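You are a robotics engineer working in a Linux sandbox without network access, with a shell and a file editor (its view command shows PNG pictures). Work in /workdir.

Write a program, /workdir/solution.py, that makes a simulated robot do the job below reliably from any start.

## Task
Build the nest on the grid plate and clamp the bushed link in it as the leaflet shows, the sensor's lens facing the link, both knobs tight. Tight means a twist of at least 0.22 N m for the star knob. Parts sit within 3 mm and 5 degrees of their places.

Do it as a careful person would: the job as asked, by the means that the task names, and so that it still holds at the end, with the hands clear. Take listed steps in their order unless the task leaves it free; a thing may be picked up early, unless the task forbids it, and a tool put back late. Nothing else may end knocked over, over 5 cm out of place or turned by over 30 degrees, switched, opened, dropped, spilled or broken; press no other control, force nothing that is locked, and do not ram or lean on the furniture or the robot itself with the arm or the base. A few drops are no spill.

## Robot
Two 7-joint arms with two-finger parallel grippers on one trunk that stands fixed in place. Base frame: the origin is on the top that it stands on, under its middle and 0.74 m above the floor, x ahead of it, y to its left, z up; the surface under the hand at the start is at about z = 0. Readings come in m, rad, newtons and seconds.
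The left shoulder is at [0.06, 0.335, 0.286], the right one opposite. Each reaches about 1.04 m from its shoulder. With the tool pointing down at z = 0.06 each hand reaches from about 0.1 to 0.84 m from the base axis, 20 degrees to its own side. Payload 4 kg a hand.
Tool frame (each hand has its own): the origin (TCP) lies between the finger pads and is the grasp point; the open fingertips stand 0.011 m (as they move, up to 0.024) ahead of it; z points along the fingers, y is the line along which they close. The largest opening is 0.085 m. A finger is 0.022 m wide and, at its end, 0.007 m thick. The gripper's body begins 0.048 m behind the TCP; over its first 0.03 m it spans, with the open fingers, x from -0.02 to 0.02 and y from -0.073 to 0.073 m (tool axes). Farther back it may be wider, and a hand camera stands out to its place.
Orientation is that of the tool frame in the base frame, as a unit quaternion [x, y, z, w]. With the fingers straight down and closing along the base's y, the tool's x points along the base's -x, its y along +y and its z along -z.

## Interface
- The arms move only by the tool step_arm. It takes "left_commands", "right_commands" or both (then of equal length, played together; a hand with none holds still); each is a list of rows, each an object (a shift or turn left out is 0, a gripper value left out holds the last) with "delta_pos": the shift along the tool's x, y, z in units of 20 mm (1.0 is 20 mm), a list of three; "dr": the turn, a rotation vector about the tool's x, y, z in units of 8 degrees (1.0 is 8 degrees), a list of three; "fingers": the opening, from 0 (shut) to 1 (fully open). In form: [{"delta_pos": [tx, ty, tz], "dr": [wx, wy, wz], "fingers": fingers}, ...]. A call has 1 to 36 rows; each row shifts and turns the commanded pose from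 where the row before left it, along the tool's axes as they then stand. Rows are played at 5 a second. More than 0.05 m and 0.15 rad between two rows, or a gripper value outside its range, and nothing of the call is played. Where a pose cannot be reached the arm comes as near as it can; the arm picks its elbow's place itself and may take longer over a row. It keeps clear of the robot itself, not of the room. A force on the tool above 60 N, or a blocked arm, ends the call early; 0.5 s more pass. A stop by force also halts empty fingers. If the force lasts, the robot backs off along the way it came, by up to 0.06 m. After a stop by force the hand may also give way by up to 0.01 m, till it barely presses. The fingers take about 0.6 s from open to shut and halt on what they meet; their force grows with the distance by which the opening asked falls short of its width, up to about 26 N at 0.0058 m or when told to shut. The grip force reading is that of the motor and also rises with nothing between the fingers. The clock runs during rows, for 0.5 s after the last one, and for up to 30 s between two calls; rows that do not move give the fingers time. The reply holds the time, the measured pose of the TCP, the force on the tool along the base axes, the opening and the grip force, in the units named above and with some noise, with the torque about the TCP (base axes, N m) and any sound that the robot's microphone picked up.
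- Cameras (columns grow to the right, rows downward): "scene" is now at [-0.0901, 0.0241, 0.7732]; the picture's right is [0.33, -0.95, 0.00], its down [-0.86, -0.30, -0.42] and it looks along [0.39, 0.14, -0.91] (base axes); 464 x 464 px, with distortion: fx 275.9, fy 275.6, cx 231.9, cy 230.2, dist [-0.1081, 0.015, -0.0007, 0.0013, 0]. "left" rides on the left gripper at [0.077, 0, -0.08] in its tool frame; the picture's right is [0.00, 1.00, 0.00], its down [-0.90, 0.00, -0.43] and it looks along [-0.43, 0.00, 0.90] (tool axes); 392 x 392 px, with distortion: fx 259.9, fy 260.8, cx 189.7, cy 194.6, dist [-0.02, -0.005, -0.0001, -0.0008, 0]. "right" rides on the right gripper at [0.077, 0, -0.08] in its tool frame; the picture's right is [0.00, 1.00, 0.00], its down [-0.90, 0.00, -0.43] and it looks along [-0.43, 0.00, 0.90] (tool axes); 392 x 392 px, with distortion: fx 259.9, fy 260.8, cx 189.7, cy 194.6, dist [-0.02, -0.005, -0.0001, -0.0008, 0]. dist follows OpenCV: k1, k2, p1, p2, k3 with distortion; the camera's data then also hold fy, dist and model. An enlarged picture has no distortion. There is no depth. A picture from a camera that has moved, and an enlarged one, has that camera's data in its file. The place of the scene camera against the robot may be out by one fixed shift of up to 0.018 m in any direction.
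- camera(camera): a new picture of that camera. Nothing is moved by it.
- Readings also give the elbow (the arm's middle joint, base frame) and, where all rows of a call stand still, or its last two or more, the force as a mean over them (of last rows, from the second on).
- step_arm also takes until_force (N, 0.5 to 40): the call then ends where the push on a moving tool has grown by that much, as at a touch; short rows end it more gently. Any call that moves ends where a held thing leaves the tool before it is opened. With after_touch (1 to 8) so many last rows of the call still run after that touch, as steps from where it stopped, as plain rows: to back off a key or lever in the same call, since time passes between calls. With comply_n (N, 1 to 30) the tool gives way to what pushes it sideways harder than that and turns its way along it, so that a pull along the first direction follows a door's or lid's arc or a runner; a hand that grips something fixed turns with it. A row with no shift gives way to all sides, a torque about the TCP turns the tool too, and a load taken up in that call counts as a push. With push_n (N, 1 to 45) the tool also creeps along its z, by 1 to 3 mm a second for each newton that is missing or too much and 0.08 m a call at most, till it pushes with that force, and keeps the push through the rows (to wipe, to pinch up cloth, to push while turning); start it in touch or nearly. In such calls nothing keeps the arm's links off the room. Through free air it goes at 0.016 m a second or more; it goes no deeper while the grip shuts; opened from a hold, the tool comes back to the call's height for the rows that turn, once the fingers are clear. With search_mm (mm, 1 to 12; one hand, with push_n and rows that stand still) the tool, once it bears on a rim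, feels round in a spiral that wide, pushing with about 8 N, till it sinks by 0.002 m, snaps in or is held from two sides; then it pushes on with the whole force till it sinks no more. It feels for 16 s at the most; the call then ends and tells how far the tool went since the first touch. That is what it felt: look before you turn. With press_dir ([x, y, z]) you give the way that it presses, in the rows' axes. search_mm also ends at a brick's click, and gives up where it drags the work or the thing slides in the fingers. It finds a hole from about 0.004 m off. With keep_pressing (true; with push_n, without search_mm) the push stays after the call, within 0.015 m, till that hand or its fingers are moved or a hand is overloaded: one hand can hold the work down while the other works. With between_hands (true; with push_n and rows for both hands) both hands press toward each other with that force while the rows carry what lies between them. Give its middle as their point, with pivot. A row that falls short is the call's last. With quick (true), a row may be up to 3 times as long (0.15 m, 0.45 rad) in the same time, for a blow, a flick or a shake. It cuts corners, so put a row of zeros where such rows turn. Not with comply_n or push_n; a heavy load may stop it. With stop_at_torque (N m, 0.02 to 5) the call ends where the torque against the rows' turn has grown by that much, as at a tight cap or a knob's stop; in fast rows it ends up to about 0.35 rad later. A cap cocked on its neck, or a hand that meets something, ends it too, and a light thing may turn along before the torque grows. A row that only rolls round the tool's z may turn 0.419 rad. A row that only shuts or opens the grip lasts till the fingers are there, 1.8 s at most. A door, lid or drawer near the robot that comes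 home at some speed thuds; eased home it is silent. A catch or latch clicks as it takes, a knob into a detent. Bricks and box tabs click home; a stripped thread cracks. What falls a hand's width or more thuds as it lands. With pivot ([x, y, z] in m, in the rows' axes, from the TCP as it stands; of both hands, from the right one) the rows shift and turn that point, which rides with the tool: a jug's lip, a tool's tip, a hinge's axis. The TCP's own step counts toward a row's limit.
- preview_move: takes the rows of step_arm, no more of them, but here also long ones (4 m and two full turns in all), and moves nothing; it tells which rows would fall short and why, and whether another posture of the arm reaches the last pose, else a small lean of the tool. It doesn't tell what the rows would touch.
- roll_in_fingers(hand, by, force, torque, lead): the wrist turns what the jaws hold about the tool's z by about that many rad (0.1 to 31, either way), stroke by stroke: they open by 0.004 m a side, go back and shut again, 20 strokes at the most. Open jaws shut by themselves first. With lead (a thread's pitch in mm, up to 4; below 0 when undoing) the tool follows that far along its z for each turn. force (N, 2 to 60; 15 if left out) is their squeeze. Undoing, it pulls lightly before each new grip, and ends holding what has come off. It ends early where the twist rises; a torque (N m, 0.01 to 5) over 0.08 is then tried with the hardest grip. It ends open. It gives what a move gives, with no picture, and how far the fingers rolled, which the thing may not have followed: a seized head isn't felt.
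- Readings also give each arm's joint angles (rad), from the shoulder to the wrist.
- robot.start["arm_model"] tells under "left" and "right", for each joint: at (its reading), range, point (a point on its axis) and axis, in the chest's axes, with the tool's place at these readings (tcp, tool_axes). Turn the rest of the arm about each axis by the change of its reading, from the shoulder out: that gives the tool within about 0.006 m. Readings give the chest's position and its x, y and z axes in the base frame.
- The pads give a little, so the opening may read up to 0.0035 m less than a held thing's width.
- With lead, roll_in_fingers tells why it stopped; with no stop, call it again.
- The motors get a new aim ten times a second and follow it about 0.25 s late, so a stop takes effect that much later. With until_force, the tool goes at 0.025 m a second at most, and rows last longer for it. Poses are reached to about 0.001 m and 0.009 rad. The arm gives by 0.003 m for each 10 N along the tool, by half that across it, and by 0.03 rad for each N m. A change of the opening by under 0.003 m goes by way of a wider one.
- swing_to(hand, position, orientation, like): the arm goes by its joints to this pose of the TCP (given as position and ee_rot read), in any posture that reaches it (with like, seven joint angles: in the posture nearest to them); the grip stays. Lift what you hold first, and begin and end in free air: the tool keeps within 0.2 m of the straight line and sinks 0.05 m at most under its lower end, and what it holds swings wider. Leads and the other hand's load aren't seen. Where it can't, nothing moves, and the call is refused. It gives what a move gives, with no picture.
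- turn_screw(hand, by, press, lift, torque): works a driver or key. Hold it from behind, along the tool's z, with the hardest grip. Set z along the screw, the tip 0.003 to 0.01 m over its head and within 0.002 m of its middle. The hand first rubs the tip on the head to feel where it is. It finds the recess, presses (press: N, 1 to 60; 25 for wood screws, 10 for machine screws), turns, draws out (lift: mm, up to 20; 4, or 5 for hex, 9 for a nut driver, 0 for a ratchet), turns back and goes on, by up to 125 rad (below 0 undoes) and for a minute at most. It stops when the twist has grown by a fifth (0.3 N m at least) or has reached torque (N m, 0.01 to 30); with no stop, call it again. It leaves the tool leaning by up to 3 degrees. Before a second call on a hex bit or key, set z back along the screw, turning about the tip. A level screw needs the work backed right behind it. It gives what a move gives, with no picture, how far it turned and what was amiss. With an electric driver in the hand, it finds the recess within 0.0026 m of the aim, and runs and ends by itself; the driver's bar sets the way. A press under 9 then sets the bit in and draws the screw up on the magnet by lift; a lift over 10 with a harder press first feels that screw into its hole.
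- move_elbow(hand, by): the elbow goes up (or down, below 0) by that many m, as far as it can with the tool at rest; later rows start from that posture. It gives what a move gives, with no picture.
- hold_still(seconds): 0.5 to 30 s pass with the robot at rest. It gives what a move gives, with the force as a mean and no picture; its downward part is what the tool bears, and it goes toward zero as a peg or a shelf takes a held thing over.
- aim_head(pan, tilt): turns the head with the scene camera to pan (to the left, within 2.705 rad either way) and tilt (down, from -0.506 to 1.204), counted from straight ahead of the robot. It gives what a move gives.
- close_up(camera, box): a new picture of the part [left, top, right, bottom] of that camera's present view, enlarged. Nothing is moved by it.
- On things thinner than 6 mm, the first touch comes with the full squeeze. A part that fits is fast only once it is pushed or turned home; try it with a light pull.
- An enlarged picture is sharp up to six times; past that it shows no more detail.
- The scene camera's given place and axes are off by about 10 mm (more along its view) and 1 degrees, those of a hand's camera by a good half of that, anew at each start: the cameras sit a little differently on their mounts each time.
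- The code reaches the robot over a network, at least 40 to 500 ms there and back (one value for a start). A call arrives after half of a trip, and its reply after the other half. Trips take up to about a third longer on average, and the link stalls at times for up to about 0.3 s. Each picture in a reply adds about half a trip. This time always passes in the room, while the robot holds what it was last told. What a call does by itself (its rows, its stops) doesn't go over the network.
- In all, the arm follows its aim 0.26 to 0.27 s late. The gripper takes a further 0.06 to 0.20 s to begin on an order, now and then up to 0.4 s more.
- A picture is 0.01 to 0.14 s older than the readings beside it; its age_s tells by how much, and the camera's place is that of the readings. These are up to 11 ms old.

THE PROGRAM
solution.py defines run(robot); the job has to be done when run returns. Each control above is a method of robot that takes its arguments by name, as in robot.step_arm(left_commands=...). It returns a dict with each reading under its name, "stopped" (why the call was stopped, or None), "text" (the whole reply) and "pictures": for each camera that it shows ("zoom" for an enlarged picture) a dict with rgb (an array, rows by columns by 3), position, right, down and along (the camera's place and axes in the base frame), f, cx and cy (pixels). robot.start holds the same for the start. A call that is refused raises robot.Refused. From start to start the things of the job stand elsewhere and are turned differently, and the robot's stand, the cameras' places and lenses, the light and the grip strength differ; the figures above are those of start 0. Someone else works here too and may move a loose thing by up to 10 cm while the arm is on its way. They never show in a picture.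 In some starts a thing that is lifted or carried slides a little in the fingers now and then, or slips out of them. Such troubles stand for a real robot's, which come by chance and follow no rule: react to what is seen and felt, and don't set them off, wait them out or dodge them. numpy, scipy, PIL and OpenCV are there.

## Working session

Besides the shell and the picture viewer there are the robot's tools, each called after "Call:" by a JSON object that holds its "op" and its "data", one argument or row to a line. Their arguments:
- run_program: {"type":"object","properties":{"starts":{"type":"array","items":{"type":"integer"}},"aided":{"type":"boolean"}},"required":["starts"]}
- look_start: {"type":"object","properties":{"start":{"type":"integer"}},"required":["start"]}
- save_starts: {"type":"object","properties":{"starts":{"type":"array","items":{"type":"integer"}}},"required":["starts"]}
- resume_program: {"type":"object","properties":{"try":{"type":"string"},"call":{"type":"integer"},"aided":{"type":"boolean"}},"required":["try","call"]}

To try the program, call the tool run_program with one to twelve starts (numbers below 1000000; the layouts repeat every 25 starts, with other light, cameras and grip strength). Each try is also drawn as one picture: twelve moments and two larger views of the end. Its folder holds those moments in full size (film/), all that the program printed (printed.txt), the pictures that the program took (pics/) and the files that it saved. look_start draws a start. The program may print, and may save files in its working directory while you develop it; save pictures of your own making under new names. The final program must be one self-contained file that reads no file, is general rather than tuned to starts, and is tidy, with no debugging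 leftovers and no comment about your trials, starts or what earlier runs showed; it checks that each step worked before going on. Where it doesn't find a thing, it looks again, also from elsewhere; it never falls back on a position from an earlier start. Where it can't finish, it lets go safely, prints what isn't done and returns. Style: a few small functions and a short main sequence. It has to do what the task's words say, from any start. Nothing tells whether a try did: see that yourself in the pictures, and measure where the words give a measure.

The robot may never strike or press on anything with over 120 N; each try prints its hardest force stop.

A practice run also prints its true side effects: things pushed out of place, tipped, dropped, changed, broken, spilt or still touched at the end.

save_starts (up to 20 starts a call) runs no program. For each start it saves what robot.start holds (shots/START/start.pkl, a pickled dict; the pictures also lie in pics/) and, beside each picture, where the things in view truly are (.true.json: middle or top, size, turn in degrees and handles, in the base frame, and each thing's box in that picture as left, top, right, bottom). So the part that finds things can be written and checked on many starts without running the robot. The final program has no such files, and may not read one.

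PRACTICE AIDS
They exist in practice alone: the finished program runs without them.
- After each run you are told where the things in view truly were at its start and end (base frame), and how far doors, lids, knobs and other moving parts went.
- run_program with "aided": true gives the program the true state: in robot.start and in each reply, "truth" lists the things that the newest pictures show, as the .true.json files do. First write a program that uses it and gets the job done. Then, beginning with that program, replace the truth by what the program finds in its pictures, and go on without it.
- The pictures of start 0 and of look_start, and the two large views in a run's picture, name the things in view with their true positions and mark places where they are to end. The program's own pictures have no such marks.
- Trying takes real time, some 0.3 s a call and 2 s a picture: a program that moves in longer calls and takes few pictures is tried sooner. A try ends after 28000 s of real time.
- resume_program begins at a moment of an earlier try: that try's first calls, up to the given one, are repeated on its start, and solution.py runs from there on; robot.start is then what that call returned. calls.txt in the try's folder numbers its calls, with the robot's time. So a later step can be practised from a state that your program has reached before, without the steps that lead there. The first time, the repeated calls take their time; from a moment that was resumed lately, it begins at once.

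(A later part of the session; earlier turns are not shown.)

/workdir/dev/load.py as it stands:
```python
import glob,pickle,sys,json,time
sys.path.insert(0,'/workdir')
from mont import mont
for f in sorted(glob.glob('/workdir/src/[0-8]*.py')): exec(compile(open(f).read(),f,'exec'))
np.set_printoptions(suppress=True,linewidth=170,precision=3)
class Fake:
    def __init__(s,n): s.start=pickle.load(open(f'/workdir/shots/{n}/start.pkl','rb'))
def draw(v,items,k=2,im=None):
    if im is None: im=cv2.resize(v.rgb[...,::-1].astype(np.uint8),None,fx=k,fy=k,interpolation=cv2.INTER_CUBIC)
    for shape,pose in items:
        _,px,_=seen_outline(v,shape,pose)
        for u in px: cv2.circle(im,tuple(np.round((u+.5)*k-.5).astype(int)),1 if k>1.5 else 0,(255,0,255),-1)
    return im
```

View /workdir/v/k89.png

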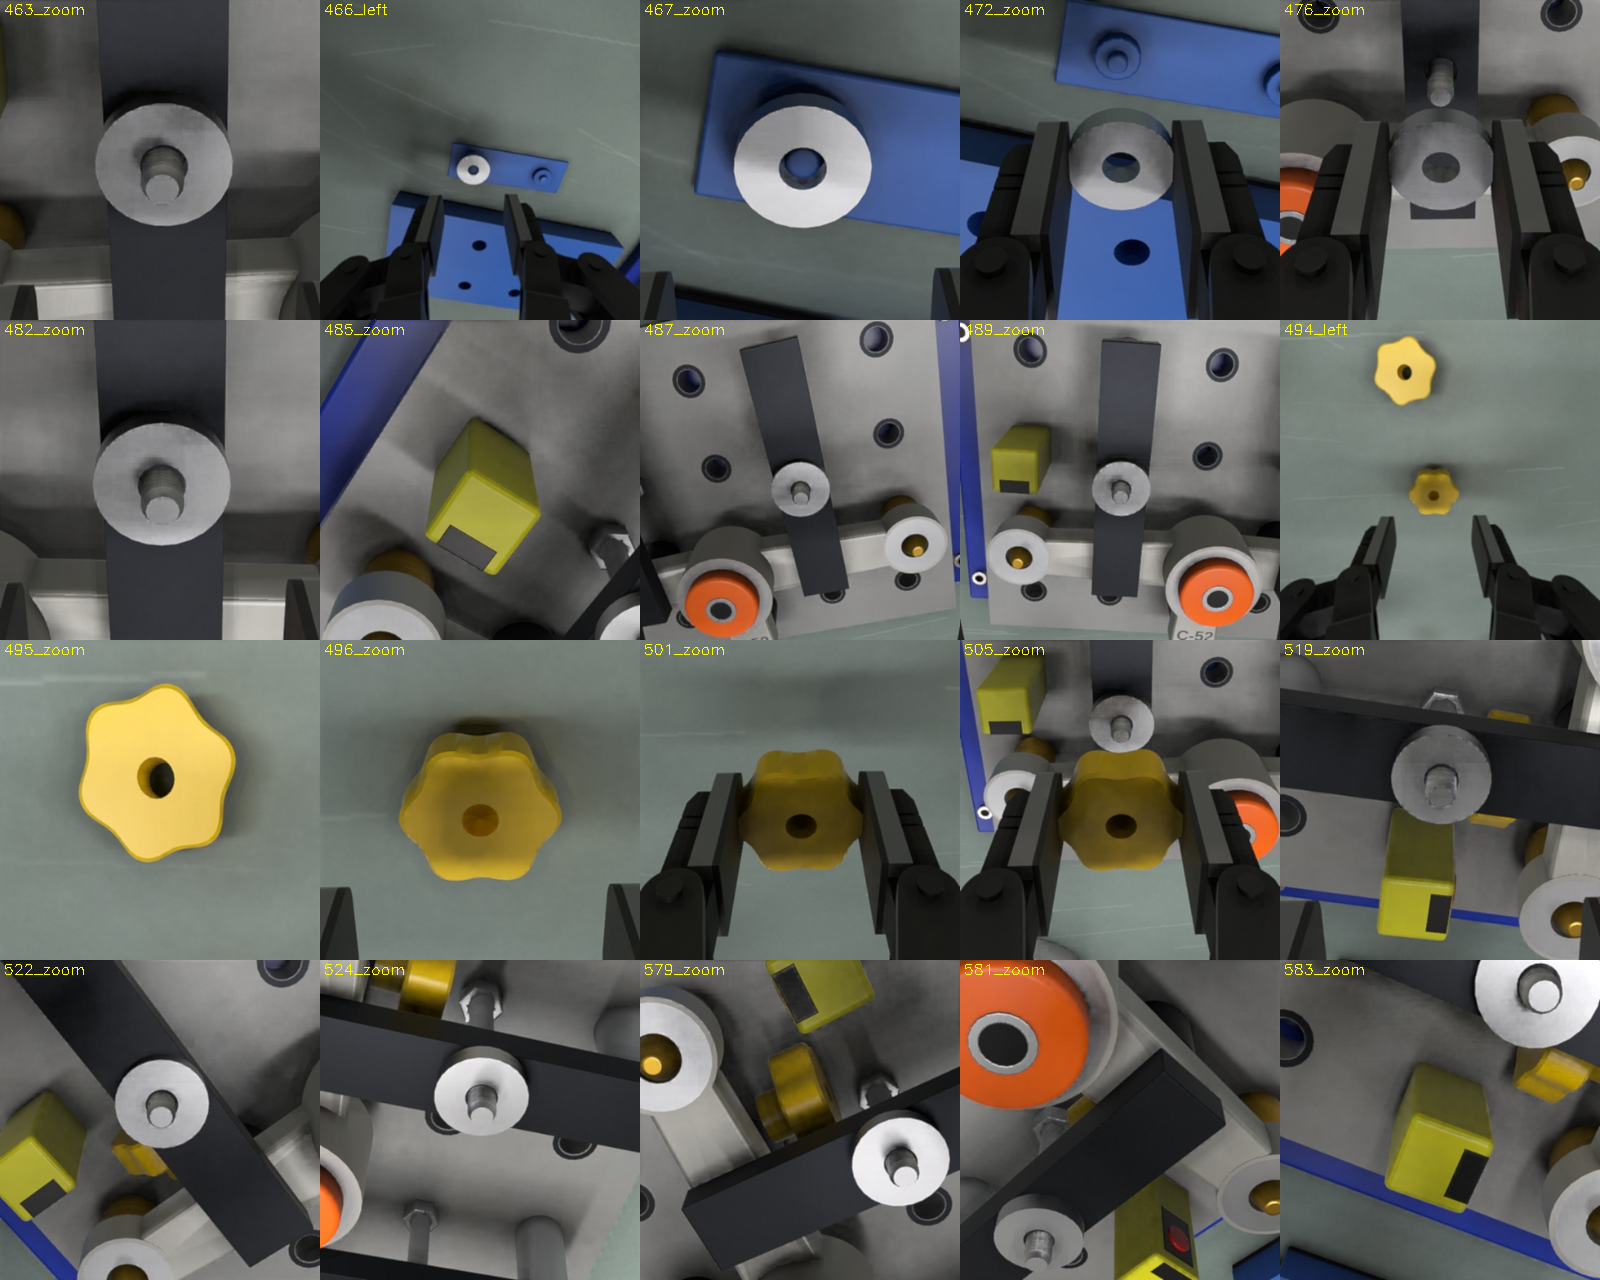

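```bash
cd /workdir && cat src/30_arm.py src/40_cell.py
```

```text
# ---------------------------------------------------------------- the gripper's bulk

FULL_OPENING = 85 * MM
DOWN = turn("y", 180)
CAMERA = shift(0.077, 0, -0.08) @ turn("y", -25.46) @ turn("z", 90)


def tip_ahead(opening):
    """How far the fingertips stand ahead of the TCP."""
    return np.sqrt(0.0575 ** 2 - (opening / 2 - 0.0055) ** 2) - 0.0328


def gripper_balls(opening):
    """Balls in the tool frame that cover the fingers, the linkage, the camera and the wrist."""
    face, tip = opening / 2 / MM, tip_ahead(opening) / MM
    skin = [(0, 0), (4, 0), (7.5, 0), (7.5, 4), (14, 7), (14, 14), (14, 22), (14, 30), (14, 38),
            (0, 6), (0, 14), (0, 25), (0, 38), (7, 12), (7, 25)]
    half = [(x, face + y, tip - z, 0) for y, z in skin for x in (-11, -5.5, 0, 5.5, 11)]
    for t in np.linspace(0, 1, 5):
        half += [(x, (face + 9) * (1 - t) + 13 * t, (tip - 44) * (1 - t) - 77 * t, 8) for x in (-13, 0, 13)]
        half += [(x, (face + 26) * (1 - t) + 64 * t, (tip - 51) * (1 - t) - 80 * t, 9) for x in (-6, 6)]
    half += [(0, face + 18, tip - 46, 9), (0, 14, -67, 21), (0, 26, -88, 23), (62, 30, -160, 28)]
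    body = [(82, 0, -97, 27), (55, 0, -110, 20), (-38, 0, -95, 25), (-38, 0, -115, 25), (62, 0, -160, 28)]
    body += [(0, 0, z, 43) for z in (-125, -155)] + [(0, 0, z, 52) for z in (-195, -235, -275, -310)]
    return np.array(half + [(x, -y, z, r) for x, y, z, r in half] + body) * MM


def fingers(tool, opening):
    """What hides things from the hand's own camera."""
    face, tip = opening / 2 / MM, tip_ahead(opening) / MM
    half = [(-12, 12, face - 0.3, face + 9, tip - 38, tip + 2), (-10, 10, face + 6, face + 16, tip - 40, tip - 4),
            (-21, 21, face + 2, face + 19, tip - 75, tip - 37), (-13, 13, face + 9, 77, -90, tip - 41)]
    boxes = half + [(a, b, -d, -c, e, f) for a, b, c, d, e, f in half] + [(-21, 21, -43, 43, -100, -47)]
    return Thing("fingers", tool, shape=Shape((), boxes))


def outline_balls(thing, pose):
    """A thing's bulk in that pose, as points on its edges."""
    points = place(pose, thing.shape.edges[::3, :3])
    return np.c_[points, np.zeros(len(points))]


# ---------------------------------------------------------------- an arm's geometry

class Linkage:
    """Forward and inverse kinematics of one arm, for many postures at once."""

    def __init__(self, start, side):
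        model = start["arm_model"][side]
        chest = shift(*start["chest position"])
        chest[:3, :3] = np.array(start["chest axes"]).T
        self.points = place(chest, np.array(model["point"]))
        self.axes = unit(np.array(model["axis"]) @ chest[:3, :3].T)
        self.rest = np.array(model["at"])
        self.low, self.high = np.array(model["range"]).T + np.array([[0.06], [-0.06]])
        tool = shift(*model["tcp"])
        tool[:3, :3] = Rotation.from_matrix(np.array(model["tool_axes"]).T).as_matrix()
        self.tool = chest @ tool
        self.screws = np.zeros((7, 4, 4))
        self.screws[:, :3, :3] = np.cross(np.eye(3), self.axes[:, None])
        self.screws[:, :3, 3] = np.cross(self.points, self.axes)

    def chain(self, joints):
        """Tool poses, joint points and joint axes."""
        angles = (joints - self.rest)[..., None, None]
        frames = np.eye(4) + np.sin(angles) * self.screws + (1 - np.cos(angles)) * (self.screws @ self.screws)
        for i in range(1, 7):
            frames[:, i] = frames[:, i - 1] @ frames[:, i]
        points = (frames[..., :3, :3] @ self.points[..., None])[..., 0] + frames[..., :3, 3]
        return frames[:, 6] @ self.tool, points, (frames[..., :3, :3] @ self.axes[..., None])[..., 0]

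    def elbow_up(self, goals):
        """Rough postures with the elbow high, facing the goals."""
        wrists = goals[:, :3, 3] - 0.31 * goals[:, :3, 2] - self.points[1]
        joints = np.tile([0, 0.5, 0, 1.6, 0, 1.0, 0], (len(goals), 1))
        joints[:, 0] = self.axes[0, 2] * np.arctan2(wrists[:, 1], wrists[:, 0])
        poses, _, axes = self.chain(joints)
        x, wanted = poses[:, :3, 0], goals[:, :3, 0]
        joints[:, 6] = np.arctan2(np.sum(np.cross(x, wanted) * axes[:, 6], 1), np.sum(x * wanted, 1))
        return joints

    def solve(self, goals, near=None):
        """Postures for the tool poses, and which of them get there."""
        goals = np.reshape(goals, (-1, 4, 4))
        joints = self.elbow_up(goals) if near is None else np.broadcast_to(near, (len(goals), 7)).copy()
        for round_ in range(16):
            poses, points, axes = self.chain(joints)
            left = goals[:, :3, :3] @ poses[:, :3, :3].transpose(0, 2, 1)
            twist = (left - left.transpose(0, 2, 1))[:, (2, 0, 1), (1, 2, 0)]
            twist /= np.sqrt(np.maximum(1 + np.trace(left, axis1=1, axis2=2), 1e-6))[:, None]
            miss = np.hstack([goals[:, :3, 3] - poses[:, :3, 3], 0.3 * twist])
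            slopes = np.concatenate([np.cross(axes, poses[:, None, :3, 3] - points), 0.3 * axes], -1)
            relax = -joints * (0, 0, 0.4, 0, 0.15, 0, 0) * (near is None and round_ < 11)
            rest = miss - np.einsum("kji,kj->ki", slopes, relax)
            pull = np.linalg.solve(slopes.transpose(0, 2, 1) @ slopes + 4e-4 * np.eye(6), rest[..., None])
            step = (slopes @ pull)[..., 0] + relax
            joints = joints + step / np.maximum(np.abs(step).max(1, keepdims=True) / 0.4, 1)
            joints[:, :6] = np.clip(joints[:, :6], self.low[:6], self.high[:6])
            if np.abs(step).max() < 1e-3:
                break
        if near is None:
            joints[:, 6] = (joints[:, 6] + np.pi) % (2 * np.pi) - np.pi
        return joints, (np.linalg.norm(miss, axis=1) < 1.5 * MM) & (np.abs(joints[:, 6]) < 2.85)

    def limb_balls(self, joints):
        """Balls along the upper arm and the forearm."""
        points = self.chain(joints)[1]
        t = np.linspace(0, 1, 8)[:, None]
        middles = np.concatenate([points[:, i, None] * (1 - t) + points[:, i + 2, None] * t for i in (1, 3)], 1)
        return np.concatenate([middles, np.full(middles.shape[:2] + (1,), 0.058)], -1)


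def strain(joints):
    """How awkward postures are: near a joint's end, near a straight joint, or twisted."""
    over = lambda values, limit, width: np.maximum(values - limit, 0) / width
    return (over(np.abs(joints[:, 6]), 1.9, 0.5) ** 2 + over(joints[:, 3], 2.3, 0.12) ** 2
            + over(-joints[:, 3], -0.8, 0.3) ** 2 + over(-joints[:, 5], -0.5, 0.2) ** 2
            + over(joints[:, 5], 1.8, 0.12) ** 2 + over(np.abs(joints[:, 4]), 0.8, 0.5) ** 2
            + over(np.abs(joints[:, 0]), 2.5, 0.3) ** 2)


def between(a, b, count):
    """Poses on the straight way from a to b, b included."""
    spin = twist_of(inverse(a) @ b)[3:]
    poses = np.array([a @ nudge([0, 0, 0, *(spin * t)]) for t in np.arange(1, count + 1) / count])
    poses[:, :3, 3] = np.linspace(a[:3, 3], b[:3, 3], count + 1)[1:]
    return poses


# ---------------------------------------------------------------- finding a way

HOVER = 0.05        # how far above its goal the hand stops to look
CRUISE = 0.085      # the height above which the hand and its load travel
LEVERS = np.array([0.7, 0.7, 0.5, 0.55, 0.3, 0.35, 0.15])      # how far each joint moves the hand per radian


class Way:
    """The search for joint moves between two postures that keep a margin from everything."""

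    def __init__(self, arm, ends, margin):
        self.arm, self.ends, self.margin = arm, ends, margin
        self.tools, self.end_gaps = arm.linkage.chain(ends)[0], self.gaps(ends)

    def lowest(self, tools):
        return (carried(self.arm.balls(), tools) @ (0, 0, 1, -1)).min(1)

    def gaps(self, joints):
        """The arm's gaps, and one more that keeps it high."""
        return np.c_[self.arm.gaps(joints), 0.025 + 0.4 * (self.lowest(self.arm.linkage.chain(joints)[0]) - CRUISE)]

    def advance(self, a, b):
        """The last clear posture on the move from a to b. Near a cramped end less room will do."""
        count = int(np.linalg.norm((b - a) * LEVERS) / min(0.02, 1.5 * self.margin)) + 2
        postures = np.linspace(a, b, count)
        for first in range(1, count, 12):
            chunk = postures[first:first + 12]
            away = np.linalg.norm(self.arm.linkage.chain(chunk)[0][:, None, :3, 3] - self.tools[:, :3, 3], axis=-1)
            wanted = np.minimum(self.end_gaps - 2 * MM + 10 * self.margin * away[..., None], self.margin).min(1)
            blocked = (self.gaps(chunk) < wanted).any(1)
            if blocked.any():
                return postures[first + blocked.argmax() - 1]
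        return b

    def clear(self, stops):
        return all(self.advance(a, b) is b for a, b in zip(stops, stops[1:]))

    def plain(self):
        """The direct move, or one that rises, crosses and comes down."""
        options = [list(self.ends)]
        for height in CRUISE + np.array([0.01, 0.04, 0.09, 0.16]):
            lifted = [shift(z=max(height - low, 0)) @ tool for tool, low in zip(self.tools, self.lowest(self.tools))]
            options.append([self.ends[0], *self.arm.linkage.solve(lifted, self.ends)[0], self.ends[1]])
        return next(filter(self.clear, options), None)

    def grow(self, tree, target):
        """Extends the nearest of the tree's paths toward a posture."""
        path = min(tree, key=lambda path: np.linalg.norm((path[-1] - target) * LEVERS))
        reached = self.advance(path[-1], target)
        if reached is target or np.abs(reached - path[-1]).max() > 0.01:
            path = path + [reached]
            tree.append(path)
        return path

    def winding(self):
        """A way found by growing a tree of random moves from each end until the two meet."""
        trees, linkage, chance = [[[end]] for end in self.ends], self.arm.linkage, self.arm.cell.chance
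        for count in range(300):
            share = chance.uniform(0, 1, 7)
            spread = chance.uniform(0.1, 0.8) * np.array([1, 0.8, 1, 0.8, 1, 1, 2.5])
            target = self.ends[0] * share + self.ends[1] * (1 - share) + chance.normal(0, spread)
            path = self.grow(trees[count % 2], np.clip(target, linkage.low + 0.03, linkage.high - 0.03))
            back = self.grow(trees[1 - count % 2], path[-1])
            if back[-1] is path[-1]:
                return (path + back[-2::-1])[::-1 if count % 2 else 1]
        return None

    def shortened(self, stops):
        """The way without the stops that can be left out."""
        if len(stops) <= 2:
            return stops
        last = next((i for i in range(len(stops) - 1, 1, -1) if self.clear([stops[0], stops[i]])), 1)
        return stops[:1] + self.shortened(stops[last:])


def find_way(arm, joints):
    """The postures by which the arm gets to this one, with as much room as can be had; or None."""
    wide, narrow, tight = (Way(arm, np.array([arm.joints, joints]), margin * MM) for margin in (25, 13, 6))
    for way, method in ((wide, Way.plain), (narrow, Way.plain), (narrow, Way.winding), (tight, Way.winding)):
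        if stops := method(way):
            return way.shortened(stops)
    return None


# ---------------------------------------------------------------- an arm's moves and looks

class Arm:
    def __init__(self, cell, side):
        self.cell, self.side = cell, side
        self.linkage = Linkage(cell.robot.start, side)
        self.mount, self.white = np.eye(4), np.full(3, 170.0)
        self.load = None            # the held thing,
        self.grip = None            # its pose in the tool frame
        self.hold = None            # and the way it was taken
        self.aim = self.pose        # the commanded pose, from which rows count
        self.rest = self.joints     # its posture while the other arm works
        self.parked = False
        self.failures = []          # tool poses at which something did not work

    def reading(self, name):
        return np.array(self.cell.readings[f"{self.side}_{name}"])

    @property
    def pose(self):
        pose = shift(*self.reading("position"))
        pose[:3, :3] = Rotation.from_quat(self.reading("ee_rot")).as_matrix()
        return pose

    @property
    def joints(self):
        return self.reading("joint angles")

    @property
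    def opening(self):
        return float(np.clip(self.reading("opening"), 0, FULL_OPENING))

    @property
    def other(self):
        return next(arm for arm in self.cell.arms if arm is not self)

    def balls(self):
        balls = gripper_balls(self.opening)
        return balls if self.load is None else np.vstack([balls, outline_balls(self.load, self.grip)])

    def bulk(self, joints, balls=None):
        """Balls that cover the arm, its hand and its load in each of the postures."""
        hand = carried(self.balls() if balls is None else balls, self.linkage.chain(joints)[0])
        return np.concatenate([self.linkage.limb_balls(joints), hand], 1)

    def limbs(self):
        """The large balls of the arm as it stands."""
        balls = self.bulk(self.joints[None])[0]
        return balls[balls[:, 3] > 7 * MM] + (0, 0, 0, 5 * MM)

    def gaps(self, joints, balls=None, but=None):
        """The gaps (postures, things) that the arm keeps from the things, itself and the other arm."""
        bulk = self.bulk(joints, balls)
        gaps = [clearance(bulk[:, 3:], [thing for thing in self.cell.obstacles() if thing not in (self.load, but)])]
        other = self.other.bulk(self.other.rest[None])
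        large = bulk[:, bulk[0, :, 3] > 20 * MM]
        for a, b in ((bulk[:, :5], large[:, 16:]), (other[:, other[0, :, 3] > 20 * MM] + (0, 0, 0, 0.02), large)):
            spans = np.sqrt(sum((a[:, :, None, i] - b[:, None, :, i]) ** 2 for i in range(3)))
            gaps.append((spans - a[:, :, None, 3] - b[:, None, :, 3]).min((1, 2))[:, None])
        return np.hstack(gaps)

    def command(self, name, **arguments):
        """Any control but plain rows; after it, rows count from where the tool is."""
        stopped = self.cell.call(name, hand=self.side, **arguments)["stopped"]
        self.aim, self.parked = self.pose, False
        self.feel_load(stopped)
        return stopped

    def correct_grip(self, grip):
        self.grip, self.hold = grip, self.hold._replace(pose=inverse(grip))

    def feel_load(self, stopped):
        if self.load is not None and (self.opening < 2 * MM or "left the tool" in str(stopped)):
            part, self.load = self.load, None
            part.pose = self.pose @ self.grip
            self.cell.lose(part)
            raise Trouble(f"the {part.kind} slipped out of the fingers")

    def play(self, poses, opening=None, rests=0, **options):
        """Leads the tool through the poses, a row each. Returns why it stopped early, if it did."""
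        poses = list(poses)
        poses += [poses[-1] if poses else self.aim] * rests
        self.parked, stopped = False, None
        for first in range(0, len(poses), 36):
            chunk = poses[first:first + 36]
            steps = [twist_of(inverse(a) @ b) for a, b in zip([self.aim] + chunk, chunk)]
            rows = [{"delta_pos": (step[:3] / 0.02).round(6).tolist(),
                     "dr": (step[3:] / np.radians(8)).round(6).tolist()} for step in steps]
            if opening is not None and first == 0:
                rows[0]["fingers"] = float(np.clip(opening / FULL_OPENING, 0, 1))
            stopped = self.cell.call("step_arm", **{f"{self.side}_commands": rows}, **options)["stopped"]
            astray = stopped or "push_n" in options or self.off(chunk[-1]) > 4 * MM
            self.aim = self.pose if astray else chunk[-1] @ nudge(0.25 * twist_of(inverse(chunk[-1]) @ self.pose))
            self.feel_load(stopped)
            if stopped:
                break
        return stopped

    def glide(self, goal, step=0.02, **options):
        """Moves on a straight line and comes to rest."""
        way = twist_of(inverse(self.aim) @ goal)
        count = int(max(np.linalg.norm(way[:3]) / step, np.linalg.norm(way[3:]) / 0.06)) + 1
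        return self.play(between(self.aim, goal, count), rests=2, **options)

    def off(self, goal):
        """How far the tool is from a pose, with its turn counted at a finger's length."""
        miss = twist_of(inverse(self.pose) @ goal)
        return max(np.linalg.norm(miss[:3]), 0.07 * np.linalg.norm(miss[3:]))

    def swing(self, start, end, goal=None):
        """Moves the joints straight from posture to posture, in halves if that is far or is refused.

        Returns why it stopped early, if it did.
        """
        moves = np.abs(end - start)
        if moves[:6].max() < 1:
            tool = self.linkage.chain(end[None])[0][0] if goal is None else goal
            try:
                return self.command("swing_to", position=tool[:3, 3].tolist(), like=end.tolist(),
                                    orientation=Rotation.from_matrix(tool[:3, :3]).as_quat().tolist())
            except Refusal:
                if moves.max() < 0.2:
                    raise
        return self.swing(start, (start + end) / 2) or self.swing((start + end) / 2, end, goal)

    def follow(self, stops, goal=None):
        """Swings from stop to stop; if the arm meets something, it goes back to the last one."""
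        for last, stop in zip(stops, stops[1:]):
            if stopped := self.swing(last, stop, goal if stop is stops[-1] else None):
                self.swing(self.joints, last)
                raise Trouble(f"the {self.side} arm was held up: {stopped}")

    def travel(self, goal, joints=None):
        """Goes to a pose by a free way and comes to rest there."""
        stops = find_way(self, self.linkage.solve(goal)[0][0] if joints is None else joints)
        try:
            if stops is None:
                raise Trouble(f"the {self.side} arm found no way to {np.round(goal[:3, 3], 3)}")
            self.follow(stops, goal)
        except Trouble:
            self.failures.append(goal)
            raise

    def set_fingers(self, opening):
        self.play([], opening, rests=1)

    def withdraw(self, opening):
        """Opens the fingers and rises straight up."""
        self.set_fingers(opening)
        self.glide(shift(z=HOVER) @ self.aim, 0.01)

    def park(self):
        """Draws the arm clear of the work: to its own side, or upright if there is no room there."""
        if self.parked:
            return
        outward = self.linkage.axes[0, 2] * np.sign(self.linkage.points[0, 1])
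        folded, upright = (2.05, 1.0, (80, 100, 60, 120)), (0.35, 1.8, (80, 40, 0, -40, -65))
        postures = np.array([[outward * np.radians(azimuth), 0.1, 0, elbow, 0, wrist, 0]
                             for elbow, wrist, azimuths in (folded, upright) for azimuth in azimuths])
        for joints in postures[self.gaps(postures).min(1) > 0.03]:
            if stops := find_way(self, joints):
                try:
                    self.follow(stops)
                except Refusal:
                    continue
                self.rest, self.parked = self.joints, True
                return
        raise Trouble(f"the {self.side} arm has no place to wait")

    def look(self, at=None, reach=None):
        """A picture from the hand's camera, enlarged to the given reach round a point."""
        lens = View(self.cell.robot.start["pictures"][self.side])
        lens.pose = self.pose @ CAMERA @ self.mount
        view = View(self.cell.picture(self.side, lens, at, reach))
        view.tool = view.given @ inverse(CAMERA)
        view.tool[:3, 3] = self.reading("position")
        view.given = view.tool @ CAMERA
        view.pose = view.given @ self.mount
        view.white, view.hand = self.white, [fingers(view.tool, self.opening)]
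        view.limbs = np.vstack([self.linkage.limb_balls(self.joints[None])[0, :12], self.other.limbs()])
        return view


# ---------------------------------------------------------------- the work cell

def note(text):
    print(text, flush=True)


class Cell:
    """The robot and what is known of its surroundings."""

    def __init__(self, robot):
        self.robot = robot
        self.readings = dict(robot.start)
        self.arms = [Arm(self, side) for side in ("left", "right")]
        self.mount, self.white = np.eye(4), np.full(3, 170.0)
        self.chance = np.random.default_rng(0)
        self.plate = None
        self.room = []          # the fixed things round the robot
        self.parts = []         # the loose things whose poses are known
        self.trails = []        # where things were last before they got lost
        self.stopovers = []     # where parts were set down on their way to their seats
        self.fixtures = [Thing("slab", turn("y", 90)), Thing("pole", shift(z=0.1) @ turn("y", -16)),
                         Thing("mast", turn("z", np.degrees(self.readings["head pan, tilt"][0])))]
        self.fixtures += [Thing("shoulder", shift(*arm.linkage.points[0, :2])) for arm in self.arms]

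    def call(self, name, **arguments):
        try:
            reply = getattr(self.robot, name)(**arguments)
        except self.robot.Refused as refusal:
            raise Refusal(f"{name} was refused: {refusal}") from refusal
        self.readings.update(reply)
        return reply

    def obstacles(self):
        return self.fixtures + self.room + self.parts

    def of_kind(self, kind):
        return [part for part in self.parts if part.kind == kind]

    def missing(self):
        return [kind for kind in KINDS if len(self.of_kind(kind)) < KINDS[kind].count]

    def lose(self, part):
        self.parts.remove(part)
        self.trails.append(part.middle)

    def picture(self, camera, lens, at=None, reach=None):
        if at is None:
            return self.call("camera", camera=camera)["pictures"][camera]
        size = len(lens.rgb)
        half = np.clip(reach * lens.scale(at), size / 12, size / 2)
        u, v = np.clip(lens.project(np.array(at)), half, size - half)
        box = [float(edge) for edge in (u - half, v - half, u + half, v + half)]
        return self.call("close_up", camera=camera, box=box)["pictures"]["zoom"]

    def look(self, at=None, reach=None):
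        """A picture from the scene camera, enlarged to the given reach round a point."""
        lens = View(self.robot.start["pictures"]["scene"], self.mount)
        view = View(self.picture("scene", lens, at, reach), self.mount)
        view.white, view.limbs = self.white, np.vstack([arm.limbs() for arm in self.arms])
        return view
```

```bash
cd /workdir && cat dev/res.py dev/k2.py dev/m11.py dev/x_lib.py | head -200; cat > solution.py <<'E'
def run(robot):
    s=robot.start
    print(s["text"][:1500])
    r=robot.camera(camera="left")
    for t in r.get("truth",[]) if isinstance(r.get("truth"),list) else [r.get("truth")]: print(str(t)[:300])
E
```

```text
class Proxy:
    def __init__(s,robot,start): s._r=robot; s.start=start
    def __getattr__(s,n): return getattr(s._r,n)
def resumed(robot,run,i=None,t=None,fresh=False):
    d=_pk.load(open(f'/workdir/runs/{run}/log.pkl','rb'))
    cell=Cell(Proxy(robot,d['start']))
    if i is None: i=max(k for k,e in enumerate(d['log']) if e['t']<=t)
    e=d['log'][i]; cell.readings.update({k:v for k,v in robot.start.items() if k!='arm_model'}); th=[]
    for k,p,pl,u in e['things'][5:]:
        x=Thing(k,p,u); x.placed=pl; th.append(x)
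    cell.room=[x for x in th if x.kind not in KINDS]; cell.plate=cell.room[0]; cell.parts=[x for x in th if x.kind in KINDS]
    cell.mount=d['scene']; white={e['cam']:e['white'] for e in d['log']}; cell.white=white['scene']
    for a in cell.arms:
        a.mount=d['mounts'][a.side]; a.white=white[a.side]; a.rest=a.joints; a.aim=a.pose
        if a.side in e['grips'] and not fresh:
            k,a.grip=e['grips'][a.side]; a.load=min(cell.of_kind(k),key=lambda p:(p.placed,apart(p.pose,a.pose)))
            a.hold=Hold(0,inverse(a.grip),a.opening,a.opening+.01)
    return cell
def run(robot):
    k=K(robot); k.state('start')
    for back in (30,50,70,20):
        r=k.roll(0.35)
        k.turn(-back,8,2)
        k.fingers(0); k.state('shut')
        T=[0]*5; Y=[]
        while len(T)<45 and np.mean(T[-6:])<0.45:
            k.turn(2,2,4); T.append(k.g('torque')[2])
        print(T[5:]); k.state('snug'); k.series((.5,)*10)
        k.fingers(54); k.state('open')
        k.call('roll_in_fingers',hand=k.h,by=-1.0,force=26,torque=1,lead=-1.25); k.state('undone')
        k.fingers(54)
exec(open('/workdir/dev/load.py').read()); exec(open('/workdir/dev/lw.py').read())
def sensor(p):
    a,at,zt,ab,zb,wy,ww,w0,w1,ly,lr,lz,py0,py1,pw,pz,sr,sz=p
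    lens = [(lr * np.cos(t), -ly, lz + lr * np.sin(t)) for t in np.arange(8) * np.pi / 4]
    c=lambda a,z:[(-a,-a,z),(a,-a,z),(a,a,z),(-a,a,z)]
    return Shape([(0,0,0,14,5.8,5.8)],[(-10.9,10.9,-10.9,10.9,14,59.8)],[ring(sr,sz),loop(*c(at,zt)),loop(*c(ab,zb)),*[line(u,v) for u,v in zip(c(a,zb),c(a,zt))],loop(*lens),
       loop((-ww,-wy,w0),(ww,-wy,w0),(ww,-wy,w1),(-ww,-wy,w1)),loop((-pw,-py0,pz),(pw,-py0,pz),(pw,-py1,pz),(-pw,-py1,pz))],shank=14)
def knob(p):
    r1,l1,z1,r2,l2,z2,rh,rb=p
    return Shape([(0, 0, 0, 9, 9, 9)] + [(0, 0, z, z + 3.25, rb, rb) for z in (9, 12.25, 15.5, 18.75)], (),
                  [ring(r1, z1, lobes=l1), ring(rh, 22), ring(r2, z2, lobes=l2), ring(9, 0), ring(4, 0)])
def post(p):
    r,rt,z1,r1,zb,rb,sr,sz=p
    return Shape([(0,0,0,14,5.8,5.8),(0,0,14,53.2,r,r),(0,0,53.2,54,r,rt)],(),[ring(sr,sz),ring(rt,54),ring(r1,z1),ring(rb,zb)],shank=14)
kind=sys.argv[1]
P={'sensor':[10.7,10.5,59.6,10.6,14.3,11.1,6.9,33,54,11.9,5.2,46,10.4,4.2,6.9,60.1,5.6,.5],'knob':[16.7,1.2,22,17.2,1.2,9.4,4.3,15.8],'post':[10,9.3,53.2,10,13.9,9.9,5.6,.5]}[kind]
f=globals()[kind]; P=np.array(P,float)
V=[v for v in closes(kind,['sight','hand','misfit']) if lean(v.at)<3 or v.tag=='hand']
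def poses(sh):
    out=[]
    for v in V:
        sp=[1*MM,1*MM,.2*MM,0,0,.2 if kind=='knob' else .05*(kind=='sensor')]
        out.append(fit(sh,v.at,[v],sp,COARSE[1:]))
    return out
print('old',np.round([s for _,s in poses(SHAPES[kind])],2))
R=poses(f(P)); keep=[s>.45 for _,s in R]; V=[v for v,k in zip(V,keep) if k]
def score(sh,R):
    s=[]
    for v,(p,_) in zip(V,R):
        pts,n,goal,w=match_edges(v,sh,p,.5*MM); m=(np.sum(v.project(place(p,pts))*n,1)-goal)/max(.2*MM*v.scale(p[:3,3]),.6)
        s.append(np.mean(w*np.exp(-m**2/4)))
    return np.mean(s)
for it,step in enumerate((.4,.3,.2,.1)):
    R=poses(f(P)); best=score(f(P),R)
    for i in range(len(P)):
        for sg in (1,-1):
            for _ in range(4):
                Q=P.copy(); Q[i]+=sg*step; s=score(f(Q),R)
                if s>best+3e-4: best,P=s,Q
                else: break
    print(it,round(best,3),P.round(2).tolist())
print('new',np.round([s for _,s in poses(f(P))],2))
import numpy as np, pickle, time, cv2
from scipy.spatial.transform import Rotation as Rot
def down(yaw, tilt=0.0, roll=0.0):
    return Rot.from_euler('z', yaw,degrees=True) * Rot.from_quat([0,1,0,0]) * Rot.from_euler('y', tilt,degrees=True)* Rot.from_euler('x', roll,degrees=True)
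class X:
    def __init__(s,robot):
        s.r=robot; s.st=dict(robot.start); s.log=[]
    def upd(s,r):
        s.st.update({k:v for k,v in r.items() if k!='pictures'}); return r
    def pose(s,h): return np.array(s.st[h+'_position']),Rot.from_quat(s.st[h+'_ee_rot'])
    def move(s,h,p,R,fingers=None,step=0.035,**kw):
        p0,R0=s.pose(h)
        rv=(R0.inv()*R).as_rotvec(); d=np.array(p)-p0
        n=int(max(np.linalg.norm(d)/step,np.linalg.norm(rv)/0.13))+1
        rows=[]
        for i in range(n):
            Ri=R0*Rot.from_rotvec(rv*i/n)
            rows.append(dict(delta_pos=(Ri.inv().apply(d/n)/0.02).tolist(),dr=(rv/n/np.radians(8)).tolist()))
            if fingers is not None: rows[-1]['fingers']=fingers
        r=s.upd(s.r.step_arm(**{h+'_commands':rows},**kw)); s.rep('move',h,p,R,r); return r
    def rep(s,w,h,p,R,r):
        p1,R1=s.pose(h)
        print(w,h,r['stopped'],'err',np.round((p1-p)*1000,1),np.round((R1.inv()*R).as_rotvec()*1000),s.st[h+'_joint angles'],s.st[h+'_force'],s.st['t'])
    def swing(s,h,p,R,like=None):
        try:
            kw={} if like is None else dict(like=list(like))
            r=s.upd(s.r.swing_to(hand=h,position=[float(v) for v in p],orientation=R.as_quat().tolist(),**kw)); s.rep('swing',h,p,R,r); return True
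        except s.r.Refused as e:
            print('refused',h,p,e); return False
    def shot(s,cam,box=None,tag=''):
        r=s.r.camera(camera=cam) if box is None else s.r.close_up(camera=cam,box=[float(b) for b in box])
        p=r['pictures'][cam if box is None else 'zoom']; s.upd(r)
        s.log.append((cam,tag,{k:v for k,v in s.st.items() if k not in('pictures','arm_model')},p)); return p
    def aim(s,h,look,yaw,tilt,dist,swing=True):
        R=down(yaw,tilt); c=np.array(look)-dist*R.apply([-0.43,0,0.903]); p=c-R.apply([0.077,0,-0.08])
        return s.swing(h,p,R) if swing else s.move(h,p,R)
    def zoom(s,cam,P,half,tag=''):
        pos,R=s.pose(cam); c=pos+R.apply([0.077,0,-0.08]); q=R.inv().apply(np.array(P)-c)
        z=q@[-0.43,0,0.903]; u=189.7+260*q[1]/z; v=194.6+260*(q@[-0.903,0,-0.43])/z; w=260*half/z
        u=np.clip(u,w,392-w); v=np.clip(v,w,392-w)
        return s.shot(cam,[u-w,v-w,u+w,v+w],tag)
    def save(s): pickle.dump(s.log,open('log.pkl','wb'))
```

Call:
{"op": "resume_program", "data": {
  "try": "038_start89",
  "call": 458,
  "aided": true
}}

```text
start 89: the program ran to its end; ended at 844 s after 1 calls; force stops 0; side effects: star knob is still touched; picture: runs/039_start89/film.png
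truly, at the start (base frame, m): rest pad middle [0.469, 0.283, 0.019], turned 28.0 degrees; rest pad middle [0.35, 0.666, 0.019], turned 168.0 degrees; rest pad middle [0.511, 0.598, 0.019], turned -51.0 degrees; part sensor middle [0.425, 0.379, 0.03], turned 16.0 degrees; locating pin middle [0.145, 0.34, 0.03], turned 160.0 degrees; locating pin middle [0.273, 0.648, 0.03], turned -94.0 degrees; heel post middle [0.651, 0.509, 0.027], turned 166.0 degrees; alloy link middle [0.218, -0.061, 0.017], turned 96.0 degrees; orange bush middle [0.182, 0.143, 0.018], turned -68.0 degrees; clamp strap middle [0.39, -0.037, 0.006], turned -154.0 degrees; thick washer middle [0.423, 0.545, 0.011], turned -86.0 degrees; clamp strap middle [0.561, -0.067, 0.006], turned -42.0 degrees; thick washer middle [0.427, 0.485, 0.011], turned -86.0 degrees; star knob middle [0.335, -0.216, 0.011], turned 61.0 degrees; star knob middle [0.418, -0.199, 0.011], turned -164.0 degrees; leaflet middle [0.615, 0.219, 0.133], turned -89.0 degrees
truly, at the end (base frame, m): rest pad middle [0.305, 0.15, 0.037], turned 92.0 degrees; part sensor middle [0.355, 0.3, 0.048], turned -90.0 degrees; locating pin middle [0.305, 0.1, 0.048], turned 114.0 degrees; locating pin middle [0.305, 0.3, 0.048], turned 160.0 degrees; heel post middle [0.405, 0.15, 0.045], turned 128.0 degrees; heel post middle [0.405, 0.25, 0.045], turned 76.0 degrees; alloy link middle [0.285, 0.2, 0.073], turned -90.0 degrees; orange bush middle [0.306, 0.2, 0.082], turned -98.0 degrees; clamp strap middle [0.354, 0.249, 0.078], turned -89.0 degrees; thick washer middle [0.355, 0.15, 0.087], turned -104.0 degrees; clamp strap middle [0.356, 0.15, 0.078], turned 90.0 degrees; thick washer middle [0.355, 0.25, 0.087], turned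 -85.0 degrees; star knob middle [0.356, 0.25, 0.111], turned 66.0 degrees; star knob middle [0.418, -0.199, 0.011], turned -164.0 degrees; leaflet middle [0.615, 0.219, 0.133], turned -89.0 degrees; blue parts board middle [0.325, 0.495, 0.011], turned -90.0 degrees
56]
chest axes: [[1.0, 0.0, 0.0], [0.0, 1.0, 0.0], [0.0, 0.0, 1.0]]
head pan, tilt: [0.386, 0.97]
stopped in row 5 (left hand): the force on the tool changed by as much as was asked; the commanded pose now lies on the row's line, as far along as the tool got
{'name': 'rest pad', 'centre': [0.255, 0.2, 0.037], 'size': [0.024, 0.024, 0.038], 'yaw': 58.0, 'tilt': 0, 'foot_top_z': [0.018, 0.056]}
{'name': 'rest pad', 'centre': [0.305, 0.15, 0.037], 'size': [0.024, 0.024, 0.038], 'yaw': 92.0, 'tilt': 0, 'foot_top_z': [0.018, 0.056]}
{'name': 'rest pad', 'centre': [0.305, 0.25, 0.037], 'size': [0.024, 0.024, 0.038], 'yaw': -36.0, 'tilt': 0, 'foot_top_z': [0.018, 0.056]}
{'name': 'part sensor', 'centre': [0.355, 0.3, 0.048], 'size': [0.022, 0.022, 0.06], 'yaw': -90.0, 'tilt': 0, 'foot_top_z': [0.018, 0.078]}
{'name': 'locating pin', 'centre': [0.305, 0.1, 0.048], 'size': [0.024, 0.024, 0.06], 'yaw': 114.0, 'tilt': 0, 'foot_top_z': [0.018, 0.078]}
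{'name': 'locating pin', 'centre': [0.305, 0.3, 0.048], 'size': [0.024, 0.024, 0.06], 'yaw': 160.0, 'tilt': 0, 'foot_top_z': [0.018, 0.078]}
{'name': 'heel post', 'centre': [0.405, 0.15, 0.045], 'size': [0.02, 0.02, 0.054], 'yaw': 128.0, 'tilt': 0, 'foot_top_z': [0.018, 0.072]}
{'name': 'heel post', 'centre': [0.405, 0.25, 0.045], 'size': [0.02, 0.02, 0.054], 'yaw': 76.0, 'tilt': 0, 'foot_top_z': [0.018, 0.072]}
{'name': 'alloy link', 'centre': [0.285, 0.2, 0.073], 'size': [0.234, 0.088, 0.034], 'yaw': -90.0, 'tilt': 0, 'foot_top_z': [0.056, 0.09]}
{'name': 'orange bush', 'centre': [0.306, 0.2, 0.082], 'size': [0.036, 0.036, 0.035], 'yaw': -98.0, 'tilt': 0, 'foot_top_z': [0.064, 0.099]}
{'name': 'clamp strap', 'centre': [0.354, 0.249, 0.078], 'size': [0.024, 0.124, 0.012], 'yaw': -89.0, 'tilt': 0, 'foot_top_z': [0.072, 0.084]}
{'name': 'thick washer', 'centre': [0.355, 0.15, 0.087], 'size': [0.026, 0.026, 0.006], 'yaw': -104.0, 'tilt': 0, 'foot_top_z': [0.084, 0.09]}
{'name': 'clamp strap', 'centre': [0.356, 0.15, 0.078], 'size': [0.024, 0.124, 0.012], 'yaw': 90.0, 'tilt': 0, 'foot_top_z': [0.072, 0.084]}
{'name': 'thick washer', 'centre': [0.355, 0.25, 0.087], 'size': [0.026, 0.026, 0.006], 'yaw': -85.0, 'tilt': 0, 'foot_top_z': [0.084, 0.09]}
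{'name': 'star knob', 'centre': [0.356, 0.25, 0.111], 'size': [0.036, 0.036, 0.022], 'yaw': 66.0, 'tilt': 10, 'foot_top_z': [0.096, 0.126]}
{'name': 'star knob', 'centre': [0.418, -0.199, 0.011], 'size': [0.036, 0.036, 0.022], 'yaw': -164.0, 'tilt': 0, 'foot_top_z': [0.0, 0.022]}
```

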